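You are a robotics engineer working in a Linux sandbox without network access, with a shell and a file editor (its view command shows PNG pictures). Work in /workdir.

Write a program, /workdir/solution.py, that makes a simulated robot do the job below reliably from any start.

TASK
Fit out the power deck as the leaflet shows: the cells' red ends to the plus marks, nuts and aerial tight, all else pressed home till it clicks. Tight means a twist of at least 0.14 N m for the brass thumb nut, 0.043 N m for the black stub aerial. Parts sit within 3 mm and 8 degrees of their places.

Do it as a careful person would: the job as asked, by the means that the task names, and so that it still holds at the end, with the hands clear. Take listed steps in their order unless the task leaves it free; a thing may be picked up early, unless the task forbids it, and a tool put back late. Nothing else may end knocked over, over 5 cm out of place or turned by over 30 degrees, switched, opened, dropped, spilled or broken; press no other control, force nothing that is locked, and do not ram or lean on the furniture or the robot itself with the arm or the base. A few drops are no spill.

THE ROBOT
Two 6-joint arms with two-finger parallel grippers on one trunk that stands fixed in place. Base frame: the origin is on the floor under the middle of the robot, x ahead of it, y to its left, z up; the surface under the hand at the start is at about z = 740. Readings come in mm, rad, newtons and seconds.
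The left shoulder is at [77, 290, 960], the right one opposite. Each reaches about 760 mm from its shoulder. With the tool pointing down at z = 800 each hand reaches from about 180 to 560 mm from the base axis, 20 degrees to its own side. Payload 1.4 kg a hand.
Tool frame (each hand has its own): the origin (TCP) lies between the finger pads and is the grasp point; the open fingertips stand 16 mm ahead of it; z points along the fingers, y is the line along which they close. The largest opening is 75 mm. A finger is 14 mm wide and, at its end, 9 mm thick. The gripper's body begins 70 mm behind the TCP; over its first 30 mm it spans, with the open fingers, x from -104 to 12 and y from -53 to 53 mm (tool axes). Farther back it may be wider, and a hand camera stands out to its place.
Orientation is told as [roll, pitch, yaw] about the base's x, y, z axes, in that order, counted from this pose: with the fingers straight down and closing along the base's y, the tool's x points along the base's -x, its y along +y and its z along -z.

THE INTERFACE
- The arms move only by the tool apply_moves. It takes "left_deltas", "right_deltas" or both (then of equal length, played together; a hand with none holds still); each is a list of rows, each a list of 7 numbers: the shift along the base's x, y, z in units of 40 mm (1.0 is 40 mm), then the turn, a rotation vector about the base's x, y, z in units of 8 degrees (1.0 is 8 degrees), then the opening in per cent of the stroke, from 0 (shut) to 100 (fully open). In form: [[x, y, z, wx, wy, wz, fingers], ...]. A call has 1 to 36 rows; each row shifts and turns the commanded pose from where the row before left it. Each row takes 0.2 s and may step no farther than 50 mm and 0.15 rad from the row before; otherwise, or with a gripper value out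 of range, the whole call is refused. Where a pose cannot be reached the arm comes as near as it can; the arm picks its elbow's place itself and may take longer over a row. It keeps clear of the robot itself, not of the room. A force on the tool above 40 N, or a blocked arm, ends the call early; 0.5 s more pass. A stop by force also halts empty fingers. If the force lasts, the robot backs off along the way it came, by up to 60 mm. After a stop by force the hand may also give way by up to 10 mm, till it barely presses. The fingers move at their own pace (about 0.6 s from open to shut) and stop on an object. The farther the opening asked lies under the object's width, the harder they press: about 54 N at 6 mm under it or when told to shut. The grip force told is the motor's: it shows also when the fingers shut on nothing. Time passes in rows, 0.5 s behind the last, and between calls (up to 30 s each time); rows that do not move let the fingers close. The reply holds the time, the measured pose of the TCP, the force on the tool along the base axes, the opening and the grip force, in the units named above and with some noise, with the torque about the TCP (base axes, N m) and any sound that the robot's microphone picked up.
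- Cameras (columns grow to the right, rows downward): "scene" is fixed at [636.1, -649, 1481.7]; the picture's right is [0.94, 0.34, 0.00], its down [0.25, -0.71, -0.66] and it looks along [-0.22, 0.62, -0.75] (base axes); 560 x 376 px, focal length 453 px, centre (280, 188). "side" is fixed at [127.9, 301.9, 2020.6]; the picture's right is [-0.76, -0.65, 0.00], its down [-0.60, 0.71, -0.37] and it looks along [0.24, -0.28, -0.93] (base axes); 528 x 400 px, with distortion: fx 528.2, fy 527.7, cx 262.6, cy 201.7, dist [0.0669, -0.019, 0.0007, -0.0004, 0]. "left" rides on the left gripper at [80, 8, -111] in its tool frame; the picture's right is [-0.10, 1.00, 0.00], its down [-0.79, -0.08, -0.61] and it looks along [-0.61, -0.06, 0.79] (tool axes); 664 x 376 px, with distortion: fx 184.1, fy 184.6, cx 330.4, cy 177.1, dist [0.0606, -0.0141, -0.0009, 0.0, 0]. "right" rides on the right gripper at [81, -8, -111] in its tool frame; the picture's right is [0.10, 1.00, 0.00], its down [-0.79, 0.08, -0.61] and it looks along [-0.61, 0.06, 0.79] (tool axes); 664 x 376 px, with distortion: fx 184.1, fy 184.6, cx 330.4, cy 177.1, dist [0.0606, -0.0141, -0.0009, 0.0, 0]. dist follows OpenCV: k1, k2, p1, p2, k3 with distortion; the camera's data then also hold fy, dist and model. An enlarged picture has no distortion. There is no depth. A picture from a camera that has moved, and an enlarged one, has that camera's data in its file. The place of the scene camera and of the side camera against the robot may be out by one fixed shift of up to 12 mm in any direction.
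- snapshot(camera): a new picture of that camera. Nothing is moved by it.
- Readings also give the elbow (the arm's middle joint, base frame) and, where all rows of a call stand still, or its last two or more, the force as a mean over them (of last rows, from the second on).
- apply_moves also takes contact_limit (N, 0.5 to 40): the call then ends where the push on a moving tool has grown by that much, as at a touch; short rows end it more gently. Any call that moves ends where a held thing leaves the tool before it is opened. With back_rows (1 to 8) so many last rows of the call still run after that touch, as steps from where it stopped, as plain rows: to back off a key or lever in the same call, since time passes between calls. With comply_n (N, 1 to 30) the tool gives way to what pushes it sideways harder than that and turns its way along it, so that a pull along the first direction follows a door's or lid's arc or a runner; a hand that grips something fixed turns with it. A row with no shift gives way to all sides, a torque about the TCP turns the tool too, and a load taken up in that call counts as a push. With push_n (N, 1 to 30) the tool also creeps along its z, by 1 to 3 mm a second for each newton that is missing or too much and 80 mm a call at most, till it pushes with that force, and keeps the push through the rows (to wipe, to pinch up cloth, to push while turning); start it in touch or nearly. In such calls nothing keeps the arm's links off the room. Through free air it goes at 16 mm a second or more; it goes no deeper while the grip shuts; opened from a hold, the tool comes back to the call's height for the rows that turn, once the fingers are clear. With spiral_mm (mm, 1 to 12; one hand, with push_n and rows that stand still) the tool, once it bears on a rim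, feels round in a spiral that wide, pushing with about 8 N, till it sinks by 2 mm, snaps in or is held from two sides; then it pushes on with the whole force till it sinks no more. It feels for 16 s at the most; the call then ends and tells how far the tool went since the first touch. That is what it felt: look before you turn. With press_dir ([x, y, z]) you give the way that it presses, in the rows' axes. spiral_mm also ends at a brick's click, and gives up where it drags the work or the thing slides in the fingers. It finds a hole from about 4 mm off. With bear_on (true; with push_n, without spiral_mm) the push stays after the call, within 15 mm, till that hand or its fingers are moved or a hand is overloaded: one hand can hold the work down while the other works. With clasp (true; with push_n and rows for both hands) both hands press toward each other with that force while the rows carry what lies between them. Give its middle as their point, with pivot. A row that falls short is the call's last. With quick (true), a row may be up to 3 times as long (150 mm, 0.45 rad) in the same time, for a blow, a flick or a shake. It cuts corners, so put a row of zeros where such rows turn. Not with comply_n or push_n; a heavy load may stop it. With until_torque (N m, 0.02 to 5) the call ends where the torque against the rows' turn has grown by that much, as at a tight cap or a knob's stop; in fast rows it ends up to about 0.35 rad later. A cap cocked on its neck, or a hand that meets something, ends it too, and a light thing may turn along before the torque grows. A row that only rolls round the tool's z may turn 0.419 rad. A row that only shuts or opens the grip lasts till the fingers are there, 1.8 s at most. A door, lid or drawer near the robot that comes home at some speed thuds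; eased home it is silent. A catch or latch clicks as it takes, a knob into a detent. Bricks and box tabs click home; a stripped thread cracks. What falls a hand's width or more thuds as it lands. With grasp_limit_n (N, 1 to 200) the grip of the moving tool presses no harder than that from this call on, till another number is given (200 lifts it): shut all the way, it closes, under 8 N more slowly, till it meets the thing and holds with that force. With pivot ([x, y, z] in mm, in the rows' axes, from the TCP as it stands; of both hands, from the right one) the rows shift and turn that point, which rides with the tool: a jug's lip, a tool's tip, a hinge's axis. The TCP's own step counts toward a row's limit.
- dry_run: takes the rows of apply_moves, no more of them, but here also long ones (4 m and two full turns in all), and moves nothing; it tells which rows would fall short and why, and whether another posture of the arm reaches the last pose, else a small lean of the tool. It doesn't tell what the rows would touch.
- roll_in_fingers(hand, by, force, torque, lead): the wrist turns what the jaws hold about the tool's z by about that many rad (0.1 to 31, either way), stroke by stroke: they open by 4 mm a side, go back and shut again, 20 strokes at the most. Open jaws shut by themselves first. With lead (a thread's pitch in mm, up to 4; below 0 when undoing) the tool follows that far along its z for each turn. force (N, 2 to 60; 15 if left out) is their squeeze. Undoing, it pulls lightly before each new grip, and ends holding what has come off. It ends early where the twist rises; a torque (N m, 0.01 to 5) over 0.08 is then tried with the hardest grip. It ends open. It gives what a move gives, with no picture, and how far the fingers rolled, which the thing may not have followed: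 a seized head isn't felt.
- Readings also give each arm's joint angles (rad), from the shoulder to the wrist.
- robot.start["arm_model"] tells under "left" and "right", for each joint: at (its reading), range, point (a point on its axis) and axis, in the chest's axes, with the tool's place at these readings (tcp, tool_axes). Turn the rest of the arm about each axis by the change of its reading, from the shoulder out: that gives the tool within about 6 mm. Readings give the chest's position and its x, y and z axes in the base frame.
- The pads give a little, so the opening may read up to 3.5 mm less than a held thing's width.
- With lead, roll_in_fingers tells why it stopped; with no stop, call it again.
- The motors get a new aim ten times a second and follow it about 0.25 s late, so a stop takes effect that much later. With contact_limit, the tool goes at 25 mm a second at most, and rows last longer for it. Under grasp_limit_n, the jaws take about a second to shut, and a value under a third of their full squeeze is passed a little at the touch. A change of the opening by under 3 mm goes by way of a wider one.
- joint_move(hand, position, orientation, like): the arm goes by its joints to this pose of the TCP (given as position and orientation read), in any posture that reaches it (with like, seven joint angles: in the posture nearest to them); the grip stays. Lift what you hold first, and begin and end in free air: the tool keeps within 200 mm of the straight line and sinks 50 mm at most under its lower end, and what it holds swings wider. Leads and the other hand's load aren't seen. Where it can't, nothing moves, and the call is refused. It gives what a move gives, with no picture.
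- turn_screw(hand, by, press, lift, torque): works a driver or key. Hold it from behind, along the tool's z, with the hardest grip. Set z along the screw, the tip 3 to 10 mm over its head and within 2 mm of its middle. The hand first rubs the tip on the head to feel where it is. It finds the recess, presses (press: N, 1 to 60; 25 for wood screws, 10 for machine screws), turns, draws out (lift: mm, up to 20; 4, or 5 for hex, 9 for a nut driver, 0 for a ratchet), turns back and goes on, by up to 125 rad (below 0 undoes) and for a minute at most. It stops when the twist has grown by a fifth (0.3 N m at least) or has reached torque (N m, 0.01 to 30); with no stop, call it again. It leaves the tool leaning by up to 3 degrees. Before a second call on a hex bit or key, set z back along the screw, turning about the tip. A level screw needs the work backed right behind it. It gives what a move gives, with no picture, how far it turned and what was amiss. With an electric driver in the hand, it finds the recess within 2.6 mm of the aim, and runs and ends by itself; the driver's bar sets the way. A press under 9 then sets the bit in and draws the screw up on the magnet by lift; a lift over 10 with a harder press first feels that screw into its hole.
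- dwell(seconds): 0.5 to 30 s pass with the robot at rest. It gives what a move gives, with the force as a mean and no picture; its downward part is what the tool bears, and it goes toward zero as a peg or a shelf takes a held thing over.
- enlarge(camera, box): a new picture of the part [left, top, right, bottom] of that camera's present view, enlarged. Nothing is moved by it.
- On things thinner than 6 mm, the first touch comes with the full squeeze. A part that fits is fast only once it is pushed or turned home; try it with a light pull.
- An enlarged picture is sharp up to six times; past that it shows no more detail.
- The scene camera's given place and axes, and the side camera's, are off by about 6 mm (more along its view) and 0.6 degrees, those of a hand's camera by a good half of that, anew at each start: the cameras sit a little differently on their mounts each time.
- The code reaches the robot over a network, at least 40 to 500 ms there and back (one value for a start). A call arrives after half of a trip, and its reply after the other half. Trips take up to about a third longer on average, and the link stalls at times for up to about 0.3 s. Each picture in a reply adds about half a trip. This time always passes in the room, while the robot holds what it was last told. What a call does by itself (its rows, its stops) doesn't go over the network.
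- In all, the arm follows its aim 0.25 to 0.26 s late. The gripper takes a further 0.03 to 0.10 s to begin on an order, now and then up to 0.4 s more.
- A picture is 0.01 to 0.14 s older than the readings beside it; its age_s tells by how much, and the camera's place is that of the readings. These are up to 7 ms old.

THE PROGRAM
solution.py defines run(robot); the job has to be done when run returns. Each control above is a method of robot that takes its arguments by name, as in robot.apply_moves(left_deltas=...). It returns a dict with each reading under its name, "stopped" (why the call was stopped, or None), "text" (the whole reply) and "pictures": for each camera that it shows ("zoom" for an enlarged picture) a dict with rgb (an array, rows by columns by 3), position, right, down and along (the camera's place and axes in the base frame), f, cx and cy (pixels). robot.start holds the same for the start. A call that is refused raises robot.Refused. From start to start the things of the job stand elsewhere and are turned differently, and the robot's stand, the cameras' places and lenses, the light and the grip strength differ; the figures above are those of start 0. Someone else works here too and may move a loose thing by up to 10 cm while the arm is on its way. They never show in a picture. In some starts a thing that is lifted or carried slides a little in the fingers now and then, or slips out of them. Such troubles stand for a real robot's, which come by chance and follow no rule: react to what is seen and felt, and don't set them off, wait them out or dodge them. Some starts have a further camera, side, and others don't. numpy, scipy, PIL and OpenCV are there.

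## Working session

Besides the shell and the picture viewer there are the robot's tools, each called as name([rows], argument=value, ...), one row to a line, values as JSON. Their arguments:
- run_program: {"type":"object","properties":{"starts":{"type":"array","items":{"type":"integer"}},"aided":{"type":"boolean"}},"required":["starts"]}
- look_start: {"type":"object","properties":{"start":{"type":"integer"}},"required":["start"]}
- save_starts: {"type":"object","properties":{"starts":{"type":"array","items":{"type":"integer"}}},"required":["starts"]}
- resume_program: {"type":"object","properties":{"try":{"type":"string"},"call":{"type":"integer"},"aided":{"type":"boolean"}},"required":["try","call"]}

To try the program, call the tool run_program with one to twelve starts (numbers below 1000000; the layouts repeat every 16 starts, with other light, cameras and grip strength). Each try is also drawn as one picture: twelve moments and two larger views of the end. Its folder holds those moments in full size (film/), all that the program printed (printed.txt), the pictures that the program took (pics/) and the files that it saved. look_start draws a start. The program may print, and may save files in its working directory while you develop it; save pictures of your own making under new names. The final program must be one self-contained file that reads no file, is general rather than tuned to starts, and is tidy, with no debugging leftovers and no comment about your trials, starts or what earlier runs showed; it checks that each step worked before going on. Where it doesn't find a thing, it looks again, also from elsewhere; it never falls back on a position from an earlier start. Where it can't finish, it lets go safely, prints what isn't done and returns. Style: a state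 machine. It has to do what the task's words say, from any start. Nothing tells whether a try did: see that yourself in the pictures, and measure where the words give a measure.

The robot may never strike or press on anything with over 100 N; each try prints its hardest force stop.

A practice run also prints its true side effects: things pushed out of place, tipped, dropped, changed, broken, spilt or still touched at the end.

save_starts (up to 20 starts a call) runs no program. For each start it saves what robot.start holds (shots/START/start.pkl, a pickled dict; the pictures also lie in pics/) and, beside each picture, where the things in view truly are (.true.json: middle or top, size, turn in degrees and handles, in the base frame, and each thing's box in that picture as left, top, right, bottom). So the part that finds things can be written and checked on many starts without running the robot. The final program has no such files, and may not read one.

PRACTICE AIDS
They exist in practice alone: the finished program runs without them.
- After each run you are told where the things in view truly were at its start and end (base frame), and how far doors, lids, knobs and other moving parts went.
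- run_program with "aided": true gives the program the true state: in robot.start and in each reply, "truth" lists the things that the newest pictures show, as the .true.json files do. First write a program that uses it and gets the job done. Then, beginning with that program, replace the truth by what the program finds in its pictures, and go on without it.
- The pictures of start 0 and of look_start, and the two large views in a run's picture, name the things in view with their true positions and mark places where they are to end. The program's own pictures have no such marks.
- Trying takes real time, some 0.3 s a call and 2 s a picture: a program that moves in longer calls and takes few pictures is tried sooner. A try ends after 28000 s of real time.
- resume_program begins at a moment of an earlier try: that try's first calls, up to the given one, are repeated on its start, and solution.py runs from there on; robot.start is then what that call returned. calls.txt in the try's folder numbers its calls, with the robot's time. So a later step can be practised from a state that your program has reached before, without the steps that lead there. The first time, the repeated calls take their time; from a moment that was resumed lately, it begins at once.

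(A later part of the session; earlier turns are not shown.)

```bash
cd /workdir; cat src/g_find.py src/h_bench.py
```

```text
# ---------------------------------------------------------------------------
# Finding things
# ---------------------------------------------------------------------------

SURE = 0.55
ON_TABLE = np.linalg.inv(spread(np.eye(4), [4, 4, 3], [2.5, 2.5, 8]))


class Thing:
    """Something on the bench: its pose, the covariance of that, and how well it matched when last seen."""

    def __init__(self, kind, where, covariance=ON_TABLE, quality=1.0):
        self.kind, self.pose, self.covariance, self.quality = kind, where, covariance, quality
        self.examined = False

    @property
    def middle(self):
        return apply(self.pose, self.kind.middle)

    def near(self, other, margin=0.0):
        return norm(other.middle - self.middle) < other.kind.radius + self.kind.radius + margin

    @property
    def posture(self):
        """That posture of its kind which the thing is nearest to."""
        return max(self.kind.postures, key=lambda posture: posture.rest[2, :3] @ self.pose[2, :3])

    def settled(self):
        """The thing set level, if it is all but level in one of its postures."""
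        up, rest = self.pose[2, :3], self.posture.rest[2, :3]
        if rest @ up < math.cos(6 * DEG) and self.kind is not CELL:
            return self
        turn = rot(np.cross(rest, up))
        turn = self.pose[:3, :3] @ (turn @ rot(np.cross(rest, turn.T @ up)))
        return Thing(self.kind, pose(self.middle - turn @ self.kind.middle, turn), self.covariance, self.quality)

    def flipped(self):
        """The thing turned end for end where it lies."""
        return Thing(self.kind, turned_about(self.middle, rot_z(math.pi)) @ self.pose, self.covariance, self.quality)

    def blocker(self, camera, margin=0.5):
        return self.kind.shape, inv(camera) @ self.pose, margin


class Load(Thing):
    """A part between the fingers, with its pose in the tool's frame; `gauged` once a touch has shown its depth."""

    def __init__(self, kind, where, width):
        super().__init__(kind, where)
        self.width, self.gauged, self.replans, self.picked_at = width, False, 0, self.middle

    @property
    def tilt(self):
        """The angle between the fingers and the way in which the part goes in."""
        return math.acos(np.clip(-self.pose[2, 2], -1, 1))

    def may_lie_at(self, where):
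        return norm(apply(where, self.kind.middle) - self.picked_at) < 9 + 0.15 * self.kind.radius

    def update(self, seen, camera):
        """Take in a sighting. A gauged part keeps its depth, unless it has slid."""
        sight, change = unit(seen[:3, 3] - camera[:3, 3]), seen[:3, 3] - self.pose[:3, 3]
        self.gauged = self.gauged and norm(np.cross(sight, change)) < 1.5
        self.pose = shifted(seen, -sight * (change @ sight) * self.gauged)


class Match:
    """A thing fitted to a view near where it was thought to be; with `search`, anywhere that its covariance allows."""

    def __init__(self, view, thing, blockers=(), search=False):
        shape, picture, axes = thing.kind.shape, view.picture, np.kron(np.eye(2), view.camera[:3, :3])
        blockers = view.blockers + list(blockers)
        guess, covariance = inv(view.camera) @ thing.pose, axes.T @ thing.covariance @ axes
        information = np.linalg.inv(covariance)
        self.fit = fit = (locate(picture, shape, guess, covariance, blockers) if search else
                          Fit(picture, shape, guess, guess, information, blockers, (8, 5, 3), 300))
        self.thing = Thing(thing.kind, view.camera @ fit.pose, thing.covariance, 0.0)
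        self.agreement = self.likeness = 0.0
        if fit.count < 30:
            return
        self.thing.covariance = axes @ np.linalg.inv(np.linalg.inv(fit.doubt(0.4, 0.5)) + information) @ axes.T
        surface, solids = shape.surface_from(inv(fit.pose)[:3, 3], 150)
        pixels, shown = picture.pixels(apply(fit.pose, surface)), view.at(view.free, apply(self.thing.pose, surface))
        rgb = picture.sample(pixels[None])[0]
        colours = view.cues.likeness(shape.colours[solids], rgb)
        self.agreement = fit.score ** 1.5 * min(1, 0.2 + colours[shown].sum() / max(shown.sum(), 1))
        self.inside, self.around = view.masks(shape, fit.pose)
        if len(self.around):
            matt = shown & (shape.colours[solids] != STEEL)
            foreign = matt & ~POSSIBLE[np.unique(shape.colours)[:, None], colour_bins(rgb)].any(0)
            solid = min(1.0, 1.35 - view.table.flat[self.inside].mean()) * np.clip(1.15 - 2.5 * foreign.mean(), 0.3, 1)
            self.likeness = self.agreement * picture.contains(pixels, 14).mean() * shown.mean() ** 0.5 * solid
            rim = picture.soft.reshape(-1, 3)[self.around]
            unlike = view.cues.likeness(np.unique(shape.colours)[:, None], rim).max(0) < 0.5
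            self.stands_out = 0.7 * unlike * (self.likeness > 0.8)

    def rate(self, explained):
        """The quality of the match: a thing also has to end where its shape does."""
        if self.likeness:
            ends = np.maximum(explained.flat[self.around], self.stands_out).mean()
            self.thing.quality = self.likeness * min(1.0, ends + 0.05) ** 2
        return self.thing.quality


class View:
    """A picture of the bench from a known place, with masks of what is free to see, of the bare table and of its mat."""

    def __init__(self, picture, camera, deck, blockers, hidden):
        self.picture, self.camera, self.blockers, self.free = picture, camera, blockers, ~hidden
        self.cues = Cues(picture, 2, 16, hidden)
        red, green, blue = np.moveaxis(cv2.medianBlur(picture.rgb.clip(0, 255).astype(np.uint8), 7).astype(np.float32), 2, 0)
        light = red + green + blue + 1
        warmth, plain = (red - blue) / light, np.abs(green / light - 0.33) < 0.04
        table_or_mat = plain & (((warmth > 0.08) & (warmth < 0.28)) | ((warmth < -0.13) & (warmth > -0.28)))
        light /= np.median(light[table_or_mat]) if table_or_mat.mean() > 0.02 else 350
        pixels = np.mgrid[:picture.size[1], :picture.size[0]][::-1].transpose(1, 2, 0)
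        in_front = apply(inv(deck), ground(picture, camera, pixels))[..., 1] < 220
        bare = (table_or_mat & (light > 0.45)) | (plain & (np.abs(warmth) < 0.13) & (light > 1.05) & in_front)
        _, labels, sizes, _ = cv2.connectedComponentsWithStats(bare.astype(np.uint8), connectivity=4)
        self.bare = bare & (sizes[labels, cv2.CC_STAT_AREA] > 2500)
        self.table, self.explained = self.bare & table_or_mat, self.bare | hidden
        self.mat = self.table & self.free & (warmth < 0)

    def at(self, mask, points, border=0):
        """A mask's values where these points show; false outside the picture."""
        pixels = np.round(self.picture.pixels(apply(inv(self.camera), points))).astype(int)
        x, y = np.moveaxis(np.clip(pixels, 0, self.picture.size - 1), -1, 0)
        return self.picture.contains(pixels, border) & mask[y, x]

    def masks(self, shape, where):
        """The pixels of a shape and those of a narrow band round it, as flat indices."""
        inside = self.picture.covered([(shape, where, 0)]).astype(np.uint8)
        inner, outer = (cv2.dilate(inside, np.ones((2 * round(mm * self.picture.f / where[2, 3]) + 1,) * 2)) for mm in (2, 5))
        return np.flatnonzero(inside), np.flatnonzero(outer > inner)

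    def explain(self, thing):
        self.explained |= self.picture.covered([thing.blocker(self.camera, 2.5)])

    def candidates(self, postures):
        """Rough matches of (kind, posture) pairs wherever the picture shows something not yet explained."""
        picture, found = self.picture, []
        step = self.cues.shrink * (2 * self.cues.reach + 1)
        busy = cv2.blur((~self.explained).astype(np.float32), (step + 10, step + 10))
        for pixel in np.mgrid[step // 2:picture.size[0]:step, step // 3:picture.size[1]:step].reshape(2, -1).T:
            if busy[pixel[1], pixel[0]] < 0.01 or norm(ground(picture, self.camera, pixel) - self.camera[:3, 3]) > 800:
                continue
            for kind, posture in postures:
                score, where = posture.match(self.cues, self.camera, pixel)
                if score > 0.13:
                    found.append(Thing(kind, where, ON_TABLE, score))
        kept = []
        for thing in sorted(found, key=lambda thing: -thing.quality):
            rivals = [other for other in kept if norm(other.middle - thing.middle) < 0.8 * other.kind.radius]
            if not any(other.kind is thing.kind or other.quality > 3.5 * thing.quality for other in rivals):
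                _, around = self.masks(thing.kind.shape, inv(self.camera) @ thing.pose)
                if len(around) and self.explained.flat[around].mean() > (0.1 if thing.quality > 0.35 else 0.45):
                    kept.append(thing)
        return kept

    def refined(self, candidate):
        """The match of a candidate; a middling one may have settled an edge off, and is searched for again."""
        match = Match(self, candidate)
        if match.likeness < 0.4 or match.rate(self.explained) > 0.8:
            return match
        return max(match, Match(self, candidate, search=True), key=lambda match: match.rate(self.explained))

    def find(self, postures):
        """The things that the picture shows. Of near equals, the match that explains more edges gets the pixels."""
        matches, found = [self.refined(candidate) for candidate in self.candidates(postures)], []
        taken = np.zeros(self.free.size, bool)
        while matches:
            top = max(matches, key=lambda match: match.rate(self.explained)).thing
            if top.quality <= 0.3:
                break
            rivals = [match for match in matches if match.thing.quality > max(0.3, 0.6 * top.quality)
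                      and norm(match.thing.middle - top.middle) < 0.6 * min(match.thing.kind.radius, top.kind.radius)]
            best = max(rivals, key=lambda match: match.thing.quality * max(1, match.fit.support))
            found.append(best.thing)
            if best.thing.quality > 0.5:
                self.explain(best.thing)
            taken[best.inside] |= best.thing.kind is not STAND
            matches = [m for m in matches if m is not best and m.likeness and taken[m.inside].mean() < 0.4]
        return found


# ---------------------------------------------------------------------------
# What is known of the bench
# ---------------------------------------------------------------------------

class Obstacles:
    """Points on the things that are known, and on top of whatever may stand where the table was not seen."""

    def __init__(self, known, unknown):
        self.known = known
        self.clouds = [np.ascontiguousarray(cloud[np.argsort(cloud[:, 2])].T) for cloud in (known, unknown)]

    def clearance(self, shape, where, within=16):
        """How far a shape keeps from the known and from the unknown."""
        corners, into, distances = apply(where, shape.corners), inv(where), []
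        low, high = corners.min(0) - within, corners.max(0) + within
        for cloud in self.clouds:
            x, y, _ = cloud = cloud[:, np.searchsorted(cloud[2], low[2]):]
            near = cloud[:, (x > low[0]) & (x < high[0]) & (y > low[1]) & (y < high[1])].T
            distances.append(shape.distance(apply(into, near)).min(initial=within) if len(near) else within)
        return np.array(distances)


class Bench:
    """The deck with what is fitted to it, the loose things round it, and a map of how high all else may stand."""

    STEP, MIDDLE = 5.0, np.array([124, 72])

    def __init__(self, deck):
        self.deck, self.assembly, self.fitted = deck, DECK.shape, {}
        self.things, self.doubted, self.rests = [], [], []
        x, y = (np.indices((248, 196)) - self.MIDDLE[:, None, None]) * self.STEP
        self.places = apply(deck, np.stack([x, y, np.full_like(x, TABLE_Z - DECK_Z)], -1))
        self.ceiling = np.where(y > 200, 400.0, np.where(np.abs(x) > 330, 120.0, 70.0))
        self.seen = (np.abs(x) < 136) & (np.abs(y) < 62)
        self.ceiling[self.seen] = 0
        self.mat = np.zeros_like(self.seen)

    def goal(self, seat):
        return self.deck @ self.fitted.get(seat.on, np.eye(4)) @ seat.pose

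    def beside(self, seat):
        """The shift from a seat to a free spot as high."""
        return self.deck[:3, :3] @ seat.beside

    def set_fitted(self, seat, where):
        """Note the pose of the part in a seat, or None for an empty one."""
        self.fitted.pop(seat, None)
        if where is not None:
            self.fitted[seat] = inv(self.deck) @ where
        parts = [solid.placed(place) for other, place in self.fitted.items() for solid in other.kind.shape.solids]
        self.assembly = Shape(DECK.shape.solids + parts)

    def loose_count(self, kind):
        return sum(seat.kind is kind and seat not in self.fitted for seat in SEATS) if kind in KINDS else 1

    def loose(self, kind):
        """The best sightings of a kind, as many as there can be."""
        return sorted((t for t in self.things if t.kind is kind), key=lambda t: -t.quality)[:self.loose_count(kind)]

    def obstacles(self, without=None):
        known = [apply(self.deck, self.assembly.cloud)]
        known += [apply(t.pose, t.kind.shape.cloud) for t in self.things + self.rests if t is not without]
        unknown = ndimage.binary_opening(self.ceiling > 0, np.ones((3, 3)))
        heights = np.minimum(self.ceiling, 2.5 * self.STEP * ndimage.distance_transform_edt(unknown))
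        sparse = (np.indices(heights.shape) % 2 == 0).all(0)
        tops = (self.places + heights[..., None] * [0, 0, 1])[unknown & (sparse | (heights < 60))]
        return Obstacles(np.vstack(known), tops)

    def hidden_share(self, thing, eye):
        """How much of a thing the deck hides from an eye."""
        points = thing.kind.shape.cloud[::len(thing.kind.shape.cloud) // 12]
        return self.assembly.hides(apply(inv(self.deck) @ thing.pose, points), apply(inv(self.deck), eye), -1).mean()

    def rest(self, thing, eye):
        """Slide a thing along the line of sight to where it rests: on the table, the cells' stand or the deck."""
        low = thing.kind.lowest(thing.pose) - TABLE_Z
        ray = (thing.middle - eye) / (thing.middle - eye)[2]
        thing.pose = shifted(thing.pose, ray * (10 * (thing.kind is BOARD and low > 5) - low))
        supports = [(self.assembly, self.deck)] + [(STAND_BASE, stand.pose) for stand in self.loose(STAND) if stand is not thing]
        for _ in range(45 * (thing.kind is not STAND)):
            points = apply(thing.pose, thing.kind.shape.cloud[::3])
            if all(shape.distance(apply(inv(where), points)).min() > -1.2 for shape, where in supports):
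                break
            thing.pose = shifted(thing.pose, ray)

    def view(self, hand, point, width, deck_hides=True):
        """A picture from a hand's camera, placed by the deck if enough of that shows."""
        picture, blockers = hand.look(point, width), hand.blockers()
        held = [hand.held.blocker(hand.model.mount, 3)] if hand.held else []
        hand.sight(picture, self.assembly, self.deck, blockers + held)
        hidden, deck = picture.covered(blockers), inv(hand.camera) @ self.deck
        if deck_hides:
            hidden |= picture.covered([(self.assembly, deck, 1.0)]) & ~strange(picture, self.assembly, deck)
            blockers += [(self.assembly, deck, -0.3)]
        return View(picture, hand.camera, self.deck, blockers, hidden)

    def measure_board(self, hand):
        """Measure where the board has come to lie, since it has some play on its studs."""
        board = Thing(BOARD, self.deck @ self.fitted[BOARD_SEAT])
        picture = hand.look(board.middle, 210)
        nuts = [Thing(NUT, self.goal(seat)).blocker(hand.camera) for seat in self.fitted if seat.kind is NUT]
        blockers = hand.blockers() + nuts
        if hand.sight(picture, DECK.shape, self.deck, blockers + [board.blocker(hand.camera, 1.5)]):
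            guess = inv(hand.camera) @ board.pose
            fit = Fit(picture, BOARD.shape, guess, guess, spread(guess, 1, [0.2, 0.2, 0.7]), blockers, (10, 6, 4, 3))
            where = at_height(hand.camera @ fit.pose, hand.camera, board.pose[2, 3])
            log('board', fit.score, fit.count, untwist(inv(self.goal(BOARD_SEAT)) @ hand.camera @ fit.pose) / [1, 1, 1, DEG, DEG, DEG], untwist(inv(self.goal(BOARD_SEAT)) @ where)[:2])  # dev
            if fit.score > 0.6 and apart(where, self.goal(BOARD_SEAT)) < 3:
                self.set_fitted(BOARD_SEAT, level(where, where[2, 3]))

    def raised(self, hand, point):
        """How much higher than it belongs a point of the deck shows."""
        picture, guess = hand.look(point, 110), inv(hand.camera) @ self.deck
        blockers = hand.blockers() + [hand.held.blocker(hand.model.mount, 3)]
        fit = locate(picture, self.assembly, guess, np.linalg.inv(spread(guess, [0.7, 0.7, 2], [2, 1.5, 0.3])), blockers)
        return apply(hand.camera @ fit.pose @ inv(self.deck), point)[2] - point[2]

    def observe(self, hand, point, postures):
        """Look at the bench round a point, and bring the list of things and the map up to date."""
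        view = self.view(hand, point, 430)
        for thing in self.loose(STAND):
            if thing.quality > SURE:
                view.explain(thing)
                postures = [(kind, posture) for kind, posture in postures if kind is not STAND]
        found, sought = view.find(postures), {kind for kind, _ in postures}
        for old in list(self.things):
            twins = [new for new in found if new.kind is old.kind and norm(new.middle - old.middle) < 8 + 0.5 * old.kind.radius]
            points = apply(old.pose, old.kind.shape.cloud[::8])
            in_full = view.at(view.free, points, 20).mean() > 0.9
            if twins and not in_full and twins[0].quality < old.quality:
                found.remove(twins[0])
            elif twins or view.at(view.bare, points).mean() > 0.6 or (in_full and old.kind in sought):
                self.things.remove(old)
        for thing in found:
            thing.examined = norm(thing.middle - point) < 30
            thing.quality *= 0.7 ** sum(other.kind is thing.kind and other.near(thing, -other.kind.radius) for other in self.doubted)
        self.things += found
        for thing in sorted(found, key=lambda thing: thing.kind is not STAND):
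            self.rest(thing, view.camera[:3, 3])
            if thing.kind is BOARD and thing.quality > SURE and thing.pose[2, 3] > TABLE_Z + 5:
                self.rests = [Thing(REST, level(thing.pose, TABLE_Z))]
        for thing in self.rests:
            view.explain(thing)
        clear = view.explained & view.free
        for height in (0, 10, 25, 50, 90, 150):
            self.ceiling = np.where(view.at(clear, self.places + [0, 0, height]), np.minimum(self.ceiling, height), self.ceiling)
        self.seen |= view.at(view.free, self.places, 30) | view.at(clear, self.places)
        self.mat |= view.at(view.mat, self.places)
        log('observe', hand.side, apply(inv(self.deck), point), [(t.kind.name, round(float(t.quality), 2)) for t in found])  # dev
```

```bash
cd /workdir; cat src/f_arm.py; cat src/a_geom.py
```

```text
# ---------------------------------------------------------------------------
# The arms. The motors' readings are some degrees off, so each arm learns its
# own errors from its pictures of the deck; all other code uses true poses.
# ---------------------------------------------------------------------------

class ArmModel:
    """Where the tool and its camera truly are at given joint readings."""

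    FOOT, OFFSET, SAG, PLAY, MOUNT = slice(0, 6), slice(6, 12), slice(12, 16), slice(16, 22), slice(22, 28)
    SPREAD = np.r_[25, 25, 12, 1 * DEG, 1 * DEG, 3 * DEG, [2 * DEG] * 6, [1.5 * DEG] * 4,
                   [0.08 * DEG] * 6, 3, 3, 6, [0.35 * DEG] * 3]

    def __init__(self, kinematics, told_mount):
        self.kinematics, self.told_mount = kinematics, told_mount
        self.errors = np.zeros(len(self.SPREAD))
        self.covariance = np.diag(self.SPREAD ** 2)
        self.sightings, self.barred = [], []

    @property
    def foot(self):
        at = pose(self.kinematics.points[0])
        return at @ twist(self.errors[self.FOOT]) @ inv(at)

    @property
    def mount(self):
        """The camera's pose in the tool's frame."""
        return self.told_mount @ twist(self.errors[self.MOUNT])

    def loads(self, q):
        """About what torque the arm's own weight puts on joints 2 to 5."""
        tool, points, axes = self.kinematics.frames(q)
        weights = np.array([1, 1, 0.6, 1]) / 1000
        middles = np.array([(points[1] + points[2]) / 2, (points[2] + points[3]) / 2, points[4], apply(tool, [0, 0, -100])])
        levers = np.array([weights[j - 1:] @ (middles[j - 1:] - points[j]) for j in range(1, 5)])
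        return axes[1:5, 1] * levers[:, 0] - axes[1:5, 0] * levers[:, 1]

    def bend(self, q, sense):
        return self.errors[self.OFFSET] + self.errors[self.PLAY] * sense + np.r_[0, self.errors[self.SAG] * self.loads(q), 0]

    def tool(self, q, sense):
        return self.foot @ self.kinematics.forward(q + self.bend(q, sense))

    def joints(self, tool, sense):
        """The readings at which the tool is truly at this pose; None if it is out of reach."""
        true = self.kinematics.inverse(inv(self.foot) @ tool)
        return None if true is None else true - self.bend(true - self.bend(true, sense), sense)

    def margin(self, tool):
        """How far the nearest joint is from its end at this pose; negative if the arm cannot or could not get there."""
        told = inv(self.foot) @ tool
        true = self.kinematics.inverse(told)
        if true is None or any(norm(tool[:3, 3] - other[:3, 3]) < 20 and apart(tool, other) < 25 for other in self.barred):
            return -1.0
        readings = true - self.errors[self.OFFSET]
        room = self.room_to_body(told)
        if room < 0 or (room < 30 and self.room_to_body(self.kinematics.forward(readings)) < 0):
            return -1.0
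        return self.kinematics.margin(readings)

    def room_to_body(self, tool):
        """How far the gripper keeps from the trunk, the arms' feet and the beam under them, which only the camera may pass over."""
        corners = gripper(20).corners
        x, y, z = apply(tool, corners).T
        x, y = x - self.kinematics.foot[0], np.abs(y) - abs(self.kinematics.foot[1])
        beam = np.maximum(x - 105, np.maximum(y - 120, z - np.where(corners[:, 0] > 50, 857, 885)))
        trunk = np.maximum(x - np.where(z > 960, 60, 10), y - 30)
        return min(beam.min(), trunk.min(), np.hypot(x, y).min() - 58)

    def predict(self, q, sense, where):
        """A thing's pose in the camera's frame and its derivative by the errors; q is None for the tool's own fingers."""
        slopes = np.zeros((6, len(self.SPREAD)))
        if q is None:
            seen = inv(self.mount) @ where
        else:
            tool, points, axes = self.kinematics.frames(q + self.bend(q, sense))
            camera = self.foot @ tool @ self.mount
            seen, points, axes = inv(camera) @ where, apply(self.foot, points), axes @ self.foot[:3, :3].T
            joints = np.vstack([np.cross(axes, where[:3, 3] - points).T, axes.T])
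            slopes[:, self.FOOT] = motion_at(where[:3, 3] - points[0])
            slopes[:, self.OFFSET], slopes[:, self.PLAY] = joints, joints * sense
            slopes[:, self.SAG] = joints[:, 1:5] * self.loads(q)
            slopes = np.kron(np.eye(2), camera[:3, :3].T) @ slopes
        slopes[:, self.MOUNT] = motion_at(seen[:3, 3])
        return seen, -slopes

    def learn(self, q, sense, where, seen, covariance):
        """Take in that a thing at `where` showed at `seen`, and solve for the errors again."""
        self.sightings.append((q, sense, where, seen, np.linalg.inv(covariance)))
        for width in (1e4, 100, 15) if len(self.sightings) < 12 else (15,):
            information, pull = np.diag(self.SPREAD ** -2), -self.errors / self.SPREAD ** 2
            for q, sense, where, seen, weight in self.sightings:
                expected, slopes = self.predict(q, sense, where)
                miss = difference(expected, seen)
                weighted = slopes.T @ weight / (1 + miss @ weight @ miss / width)
                information, pull = information + weighted @ slopes, pull + weighted @ miss
            self.covariance = np.linalg.inv(information)
            self.errors = self.errors + self.covariance @ pull


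class Trouble(Exception):
    """An arm did not get where it was sent."""


class Slip(Trouble):
    """A part has left the fingers."""


class Ear:
    """Keeps count of the clicks of parts going home and the pops of parts coming loose, and notes where the last pop was."""

    def __init__(self):
        self.clicks = self.pops = self.last_click = 0
        self.popped_at = None

    def hear(self, sounds, place):
        for sound in sounds.split(', '):
            if sound in ('snap', 'click'):
                self.last_click = self.clicks = self.clicks + 1
            elif sound == 'pop':
                self.last_click, self.pops, self.popped_at = 0, self.pops + 1, place


class Hand:
    """One arm with its gripper and camera.

    `aim` is the commanded pose, `sense` the side of its play that each joint lies on, and `drift` what the last
    picture showed of an error that the model does not explain.
    """

    STROKE = 75.0
    STIFFNESS = 2.2        # newtons for each mm that the commanded pose lies beyond a touch
    WRIST_STIFFNESS = 10   # N m for each rad
    GIVE = 0.16            # mm for each newton that the arm bends unseen by its motors

    def __init__(self, robot, side, ear):
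        self.robot, self.side, self.ear = robot, side, ear
        self.kinematics = Kinematics(robot.start, side)
        self.lens = robot.start['pictures'][side]
        self.q, self.sense, self.drift = np.array(robot.start[side + '_joint angles'])[JOINTS], np.zeros(6), np.zeros(3)
        self.opening, self.balance, self.held = self.STROKE, np.ones(3), None
        self.note(robot.start)
        self.aim = self.reading
        self.model = ArmModel(self.kinematics, inv(self.reading) @ Picture(self.lens).told)

    def note(self, reply, corners=()):
        """Take in a reply; `corners` are joint readings that the arm has passed on its way."""
        self.time, self.gap, self.squeeze = reply['t'], reply[self.side + '_finger_gap'], reply[self.side + '_grip_force']
        self.force = np.array(reply.get(self.side + '_mean force', reply[self.side + '_contact_force']))
        self.torque = np.array(reply[self.side + '_wrist_torque'])
        self.reading = tool_pose(reply[self.side + '_position'], reply[self.side + '_orientation'])
        self.ear.hear(reply.get('heard', ''), self.reading[:3, 3])
        now = self.kinematics.inverse(self.reading)
        for q in (*corners, np.array(reply[self.side + '_joint angles'])[JOINTS] if now is None else now):
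            self.q, self.sense = q, np.clip(self.sense + (q - self.q) / (0.1 * DEG), -1, 1)

    @property
    def bent(self):
        """The shift by which the arm gives way as it presses down."""
        return -DOWN * self.GIVE * max(0.0, self.force[2] - 1.5)

    @property
    def tool(self):
        return shifted(self.model.tool(self.q, self.sense), self.drift + self.bent)

    @property
    def camera(self):
        return self.tool @ self.model.mount

    @property
    def lag(self):
        """The shift and turn by which the commanded pose lies beyond the readings."""
        return (difference(self.reading, self.aim).reshape(2, 3) @ self.model.foot[:3, :3].T).ravel()

    @property
    def commanded(self):
        """Where the tool would be if nothing held it back."""
        return moved(shifted(self.tool, -self.bent), self.lag)

    @property
    def twist(self):
        """The torque with which the last joint turns clockwise, reckoned from how far it stays behind."""
        return self.WRIST_STIFFNESS * self.kinematics.axes[5, 2] * (self.q[5] - self.kinematics.inverse(self.aim)[5])

    @property
    def deck_sightings(self):
        return sum(q is not None for q, *_ in self.model.sightings)

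    @property
    def home(self):
        """A pose out of the way of the work and of the other arm."""
        side = np.sign(self.kinematics.foot[1])
        return self.model.foot @ pose(self.kinematics.foot + [175, side * 130, 1000], rot_z(side * 0.5) @ TOOL_DOWN)

    def play(self, steps, corners=(), **options):
        """Send steps of the commanded pose, in mm and rad along the axes of the readings."""
        percent = float(np.clip(100 * self.opening / self.STROKE, 0, 100))
        for first in range(0, len(steps), 36):
            batch = steps[first:first + 36]
            rows = [[*(step[:3] / 40).tolist(), *(step[3:] / (8 * DEG)).tolist(), percent] for step in batch]
            reply = self.robot.apply_moves(**{self.side + '_deltas': rows}, **options)
            self.note(reply, [q for row, q in corners if first <= row < first + 36])
            self.aim = functools.reduce(moved, batch, self.aim)
            why = reply['stopped'] or next((key for key in reply if 'out of reach' in key), '')
            if why or 'heard' in reply: log('   said', why[:90], reply.get('heard', ''))  # dev
            if why:
                self.aim = self.reading
            if self.held and self.gap < self.held.width - 5:
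                self.held = None
                raise Slip('a part slipped out of the fingers')
            if why and (self.held or 'left the tool' not in why):
                raise Trouble(why)
            if why:
                break

    def joints(self, tool):
        q = self.model.joints(shifted(tool, -self.drift), self.sense)
        if q is None:
            raise Trouble('a pose is out of reach')
        return q

    def follow(self, joints, corners=(), **options):
        """Play a path given as joint readings, from where the arm is."""
        poses, steps = [self.aim] + [self.kinematics.forward(q) for q in joints], []
        for step in (difference(a, b) for a, b in zip(poses, poses[1:])):
            parts = math.ceil(max(norm(step[:3]) / 49, norm(step[3:]) / 0.148, 0.1))
            steps += [step / parts] * parts
        self.play(steps, corners, **options)

    def line(self, target, pace=10.0, **options):
        """Move straight to a pose, by about `pace` mm a row, easing in and out."""
        start = self.commanded
        way, bend = difference(start, target), np.abs(self.joints(target) - self.joints(start))[:4].max()
        rows = math.ceil(1.2 * max(norm(way[:3]), 100 * norm(way[3:]), 220 * bend, 0.1) / pace)
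        self.follow([self.joints(moved(start, way * share)) for share in eased(rows)], **options)

    def path(self, targets):
        """Joint readings, row by row, that lead through these poses and ease in and out at each; and the corners."""
        path, corners = [self.q], []
        for target in targets:
            start, end = path[-1], self.joints(target)
            rows = math.ceil(1.5 * max(self.kinematics.length(start, end), np.abs(end - start)[:3].max() / 0.16)) + 1
            corners.append((len(path) - 1, start))
            path += [start + (end - start) * share for share in eased(rows)]
        return path[1:], corners

    def swing(self, *targets):
        """Move through free air, by the joints."""
        self.drift = np.zeros(3)
        self.follow(*self.path(targets))
        if not self.near(targets[-1]):
            self.play([np.zeros(6)] * 4)
        if not self.near(targets[-1]):
            self.aim = self.reading
            raise Trouble('the arm fell short')
        self.aim = moved(self.aim, 0.2 * difference(self.aim, self.reading))

    def near(self, target):
        miss = difference(self.tool, target)
        return norm(miss[:3]) < 15 and norm(miss[3:]) < 5 * DEG

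    def shift(self, by, **options):
        """Shift the commanded pose, whatever the arm has done so far."""
        self.line(shifted(self.commanded, by), **options)

    def settle(self, target, within=0.5):
        """Move straight to a pose, and make up for what the joints' friction leaves undone."""
        self.line(target)
        for _ in range(2):
            miss = difference(self.tool, target)[:3]
            if norm(miss[:2]) < within and abs(miss[2]) < 2:
                break
            self.shift(0.5 * miss)

    def advance(self, target, way=DOWN, step=3.0):
        """Go along a line to a pose in short steps, or till the tool meets something. Tells whether it met something."""
        free = np.clip(self.force[2], 1, 3)
        for _ in range(40):
            before = self.tool
            miss = difference(before, target)[:3]
            ahead = miss @ way
            if ahead < 0.6:
                break
            stride = min(step, ahead)
            self.shift(way * stride + 0.4 * (miss - ahead * way))
            held_back = self.lag[:3] @ way > 2.6 and difference(before, self.tool)[:3] @ way < 0.5 * stride + 0.1
            if held_back or self.force[2] > free + 2.8:
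                return True
        return False

    def bear(self, force):
        """Lean straight down, on what the tool touches, with about so many newtons."""
        for _ in range(3):
            if abs(force - self.force[2]) > 1.3:
                self.shift(DOWN * np.clip((force - self.force[2]) / self.STIFFNESS, -10, 3))

    def press(self, most):
        """Push down ever harder, up to so many newtons or till something clicks."""
        clicks = self.ear.clicks
        for _ in range(20):
            if self.ear.clicks > clicks or self.force[2] > most:
                break
            self.shift(DOWN * 2.2)
            log('    push', self.tool[2, 3] - DECK_Z, self.force, self.lag[:3], self.gap)  # dev

    def grip(self, opening, squeeze=200):
        self.opening = opening
        self.play([np.zeros(6)], grasp_limit_n=squeeze)

    def look(self, point, width):
        """An enlarged picture from this hand's camera, centred on a point and about so many mm wide there."""
        lens = self.lens
        matrix = np.array([[lens['f'], 0, lens['cx']], [0, lens.get('fy', lens['f']), lens['cy']], [0, 0, 1]])
        seen = apply(inv(self.camera), [point])
        middle = cv2.projectPoints(seen, np.zeros(3), np.zeros(3), matrix, np.array(lens.get('dist', [0.0] * 5)))[0].ravel()
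        size = np.array(lens['rgb'].shape[1::-1])
        half = size / np.clip(size[0] / lens['f'] * norm(seen) / width, 1.2, 6) / 2
        middle = np.clip(middle, half, size - half)
        reply = self.robot.enlarge(camera=self.side, box=[*(middle - half).tolist(), *(middle + half).tolist()])
        return Picture(reply['pictures']['zoom'], self.balance)

    def blockers(self):
        """What of the hand itself is in its camera's way."""
        return [(hand_in_view(round(self.gap)), inv(self.model.mount), 1.0)]

    def bulk(self):
        """The shape of the hand with what it holds, in the tool's frame."""
        shape = gripper(round(max(self.gap, self.opening)))
        return Shape(shape.solids + [self.held.kind.bounds.placed(self.held.pose)], 50) if self.held else shape

    def sight(self, picture, shape, where, blockers=(), on_tool=False):
        """Match a shape whose true pose is known, and learn the arm's errors from it. Tells whether it matched."""
        q, common = (None, ([0.15, 0.3, 1.0], 0.5)) if on_tool else (self.q, (0.25, 0.08))
        where = where if on_tool else shifted(where, -self.bent)
        guess, slopes = self.model.predict(q, self.sense, where)
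        covariance = slopes @ self.model.covariance @ slopes.T + np.linalg.inv(spread(guess, 0.7, 0.2))
        fit = locate(picture, shape, guess, covariance, blockers, good=0.7)
        log('sight', self, fit, guess)  # dev
        if fit.score < (0.55 if apart(guess, fit.pose) < 4 else 0.68) or fit.count < (60 if on_tool else 150):
            return False
        drift = np.diag([0.0 if on_tool else 0.6 ** 2] * 3 + [0] * 3)
        doubt = fit.doubt(*common) + drift
        self.model.learn(q, self.sense, where, fit.pose, doubt)
        miss = difference(self.model.predict(q, self.sense, where)[0], fit.pose)
        self.drift = -self.camera[:3, :3] @ (drift @ np.linalg.solve(doubt, miss))[:3]
        return True
import functools
import itertools
import math

import cv2
import numpy as np
from scipy import ndimage, spatial
from scipy.spatial.transform import Rotation

# ---------------------------------------------------------------------------
# Geometry: poses are 4 x 4 matrices, lengths are in mm, angles in rad
# ---------------------------------------------------------------------------

TABLE_Z = 740.0
DEG = math.pi / 180
DOWN = np.array([0.0, 0.0, -1.0])
TOOL_DOWN = np.diag([-1.0, 1.0, -1.0])


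def rot(vector):
    """The matrix of a rotation vector."""
    angle = math.hypot(*vector) or 1e-12
    x, y, z = (float(part) / angle for part in vector)
    s, c = math.sin(angle), math.cos(angle)
    return np.outer([x, y, z], [x - c * x, y - c * y, z - c * z]) + [[c, -s * z, s * y], [s * z, c, -s * x], [-s * y, s * x, c]]


def rotvec(matrix):
    return Rotation.from_matrix(matrix[:3, :3]).as_rotvec()


def rot_x(a):
    return rot([a, 0, 0])


def rot_y(a):
    return rot([0, a, 0])


def rot_z(a):
    return rot([0, 0, a])


def pose(place=(0, 0, 0), turn=None):
    out = np.eye(4)
    out[:3, 3] = place
    if turn is not None:
        out[:3, :3] = turn
    return out


def inv(p):
    return np.linalg.inv(p)


def apply(p, points):
    return np.asarray(points, float) @ p[:3, :3].T + p[:3, 3]


def shifted(p, by):
    out = p.copy()
    out[:3, 3] += by
    return out


def twist(x):
    """The pose of a shift x[:3] and a rotation vector x[3:6]."""
    return pose(x[:3], rot(x[3:6]))


def untwist(p):
    return np.r_[p[:3, 3], rotvec(p)]


def difference(a, b):
    """Shift and rotation vector, in base axes, that lead from pose a to pose b."""
    return np.r_[b[:3, 3] - a[:3, 3], rotvec(b[:3, :3] @ a[:3, :3].T)]


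def apart(a, b):
    """How far two poses are from each other, a turn counting as at 100 mm from its axis."""
    return norm(difference(a, b) * [1, 1, 1, 100, 100, 100])


def moved(p, by):
    return pose(p[:3, 3] + by[:3], rot(by[3:6]) @ p[:3, :3])


def motion_at(lever):
    """The matrix that carries a small shift and turn over to a point `lever` away."""
    out = np.eye(6)
    out[:3, 3:] = np.cross(np.eye(3), lever).T
    return out


def yaw_of(p):
    return math.atan2(p[1, 0], p[0, 0])


def level(p, z):
    """The upright pose at height z that is nearest to p."""
    return pose([*p[:2, 3], z], rot_z(yaw_of(p)))


def at_height(p, camera, z):
    """The pose slid along a camera's line of sight to height z."""
    ray = p[:3, 3] - camera[:3, 3]
    return shifted(p, ray * (z - p[2, 3]) / ray[2])


def norm(v):
    return float(np.linalg.norm(v))


def unit(v):
    return np.asarray(v, float) / norm(v)


def eased(rows):
    """Shares of a way, row by row, that start and end gently."""
    return (1 - np.cos(np.arange(1, rows + 1) * math.pi / rows)) / 2


def turned_about(point, turn):
    return pose(point - turn @ point, turn)


def tool_pose(position, orientation):
    return pose(position, Rotation.from_euler('xyz', orientation).as_matrix() @ TOOL_DOWN)
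```

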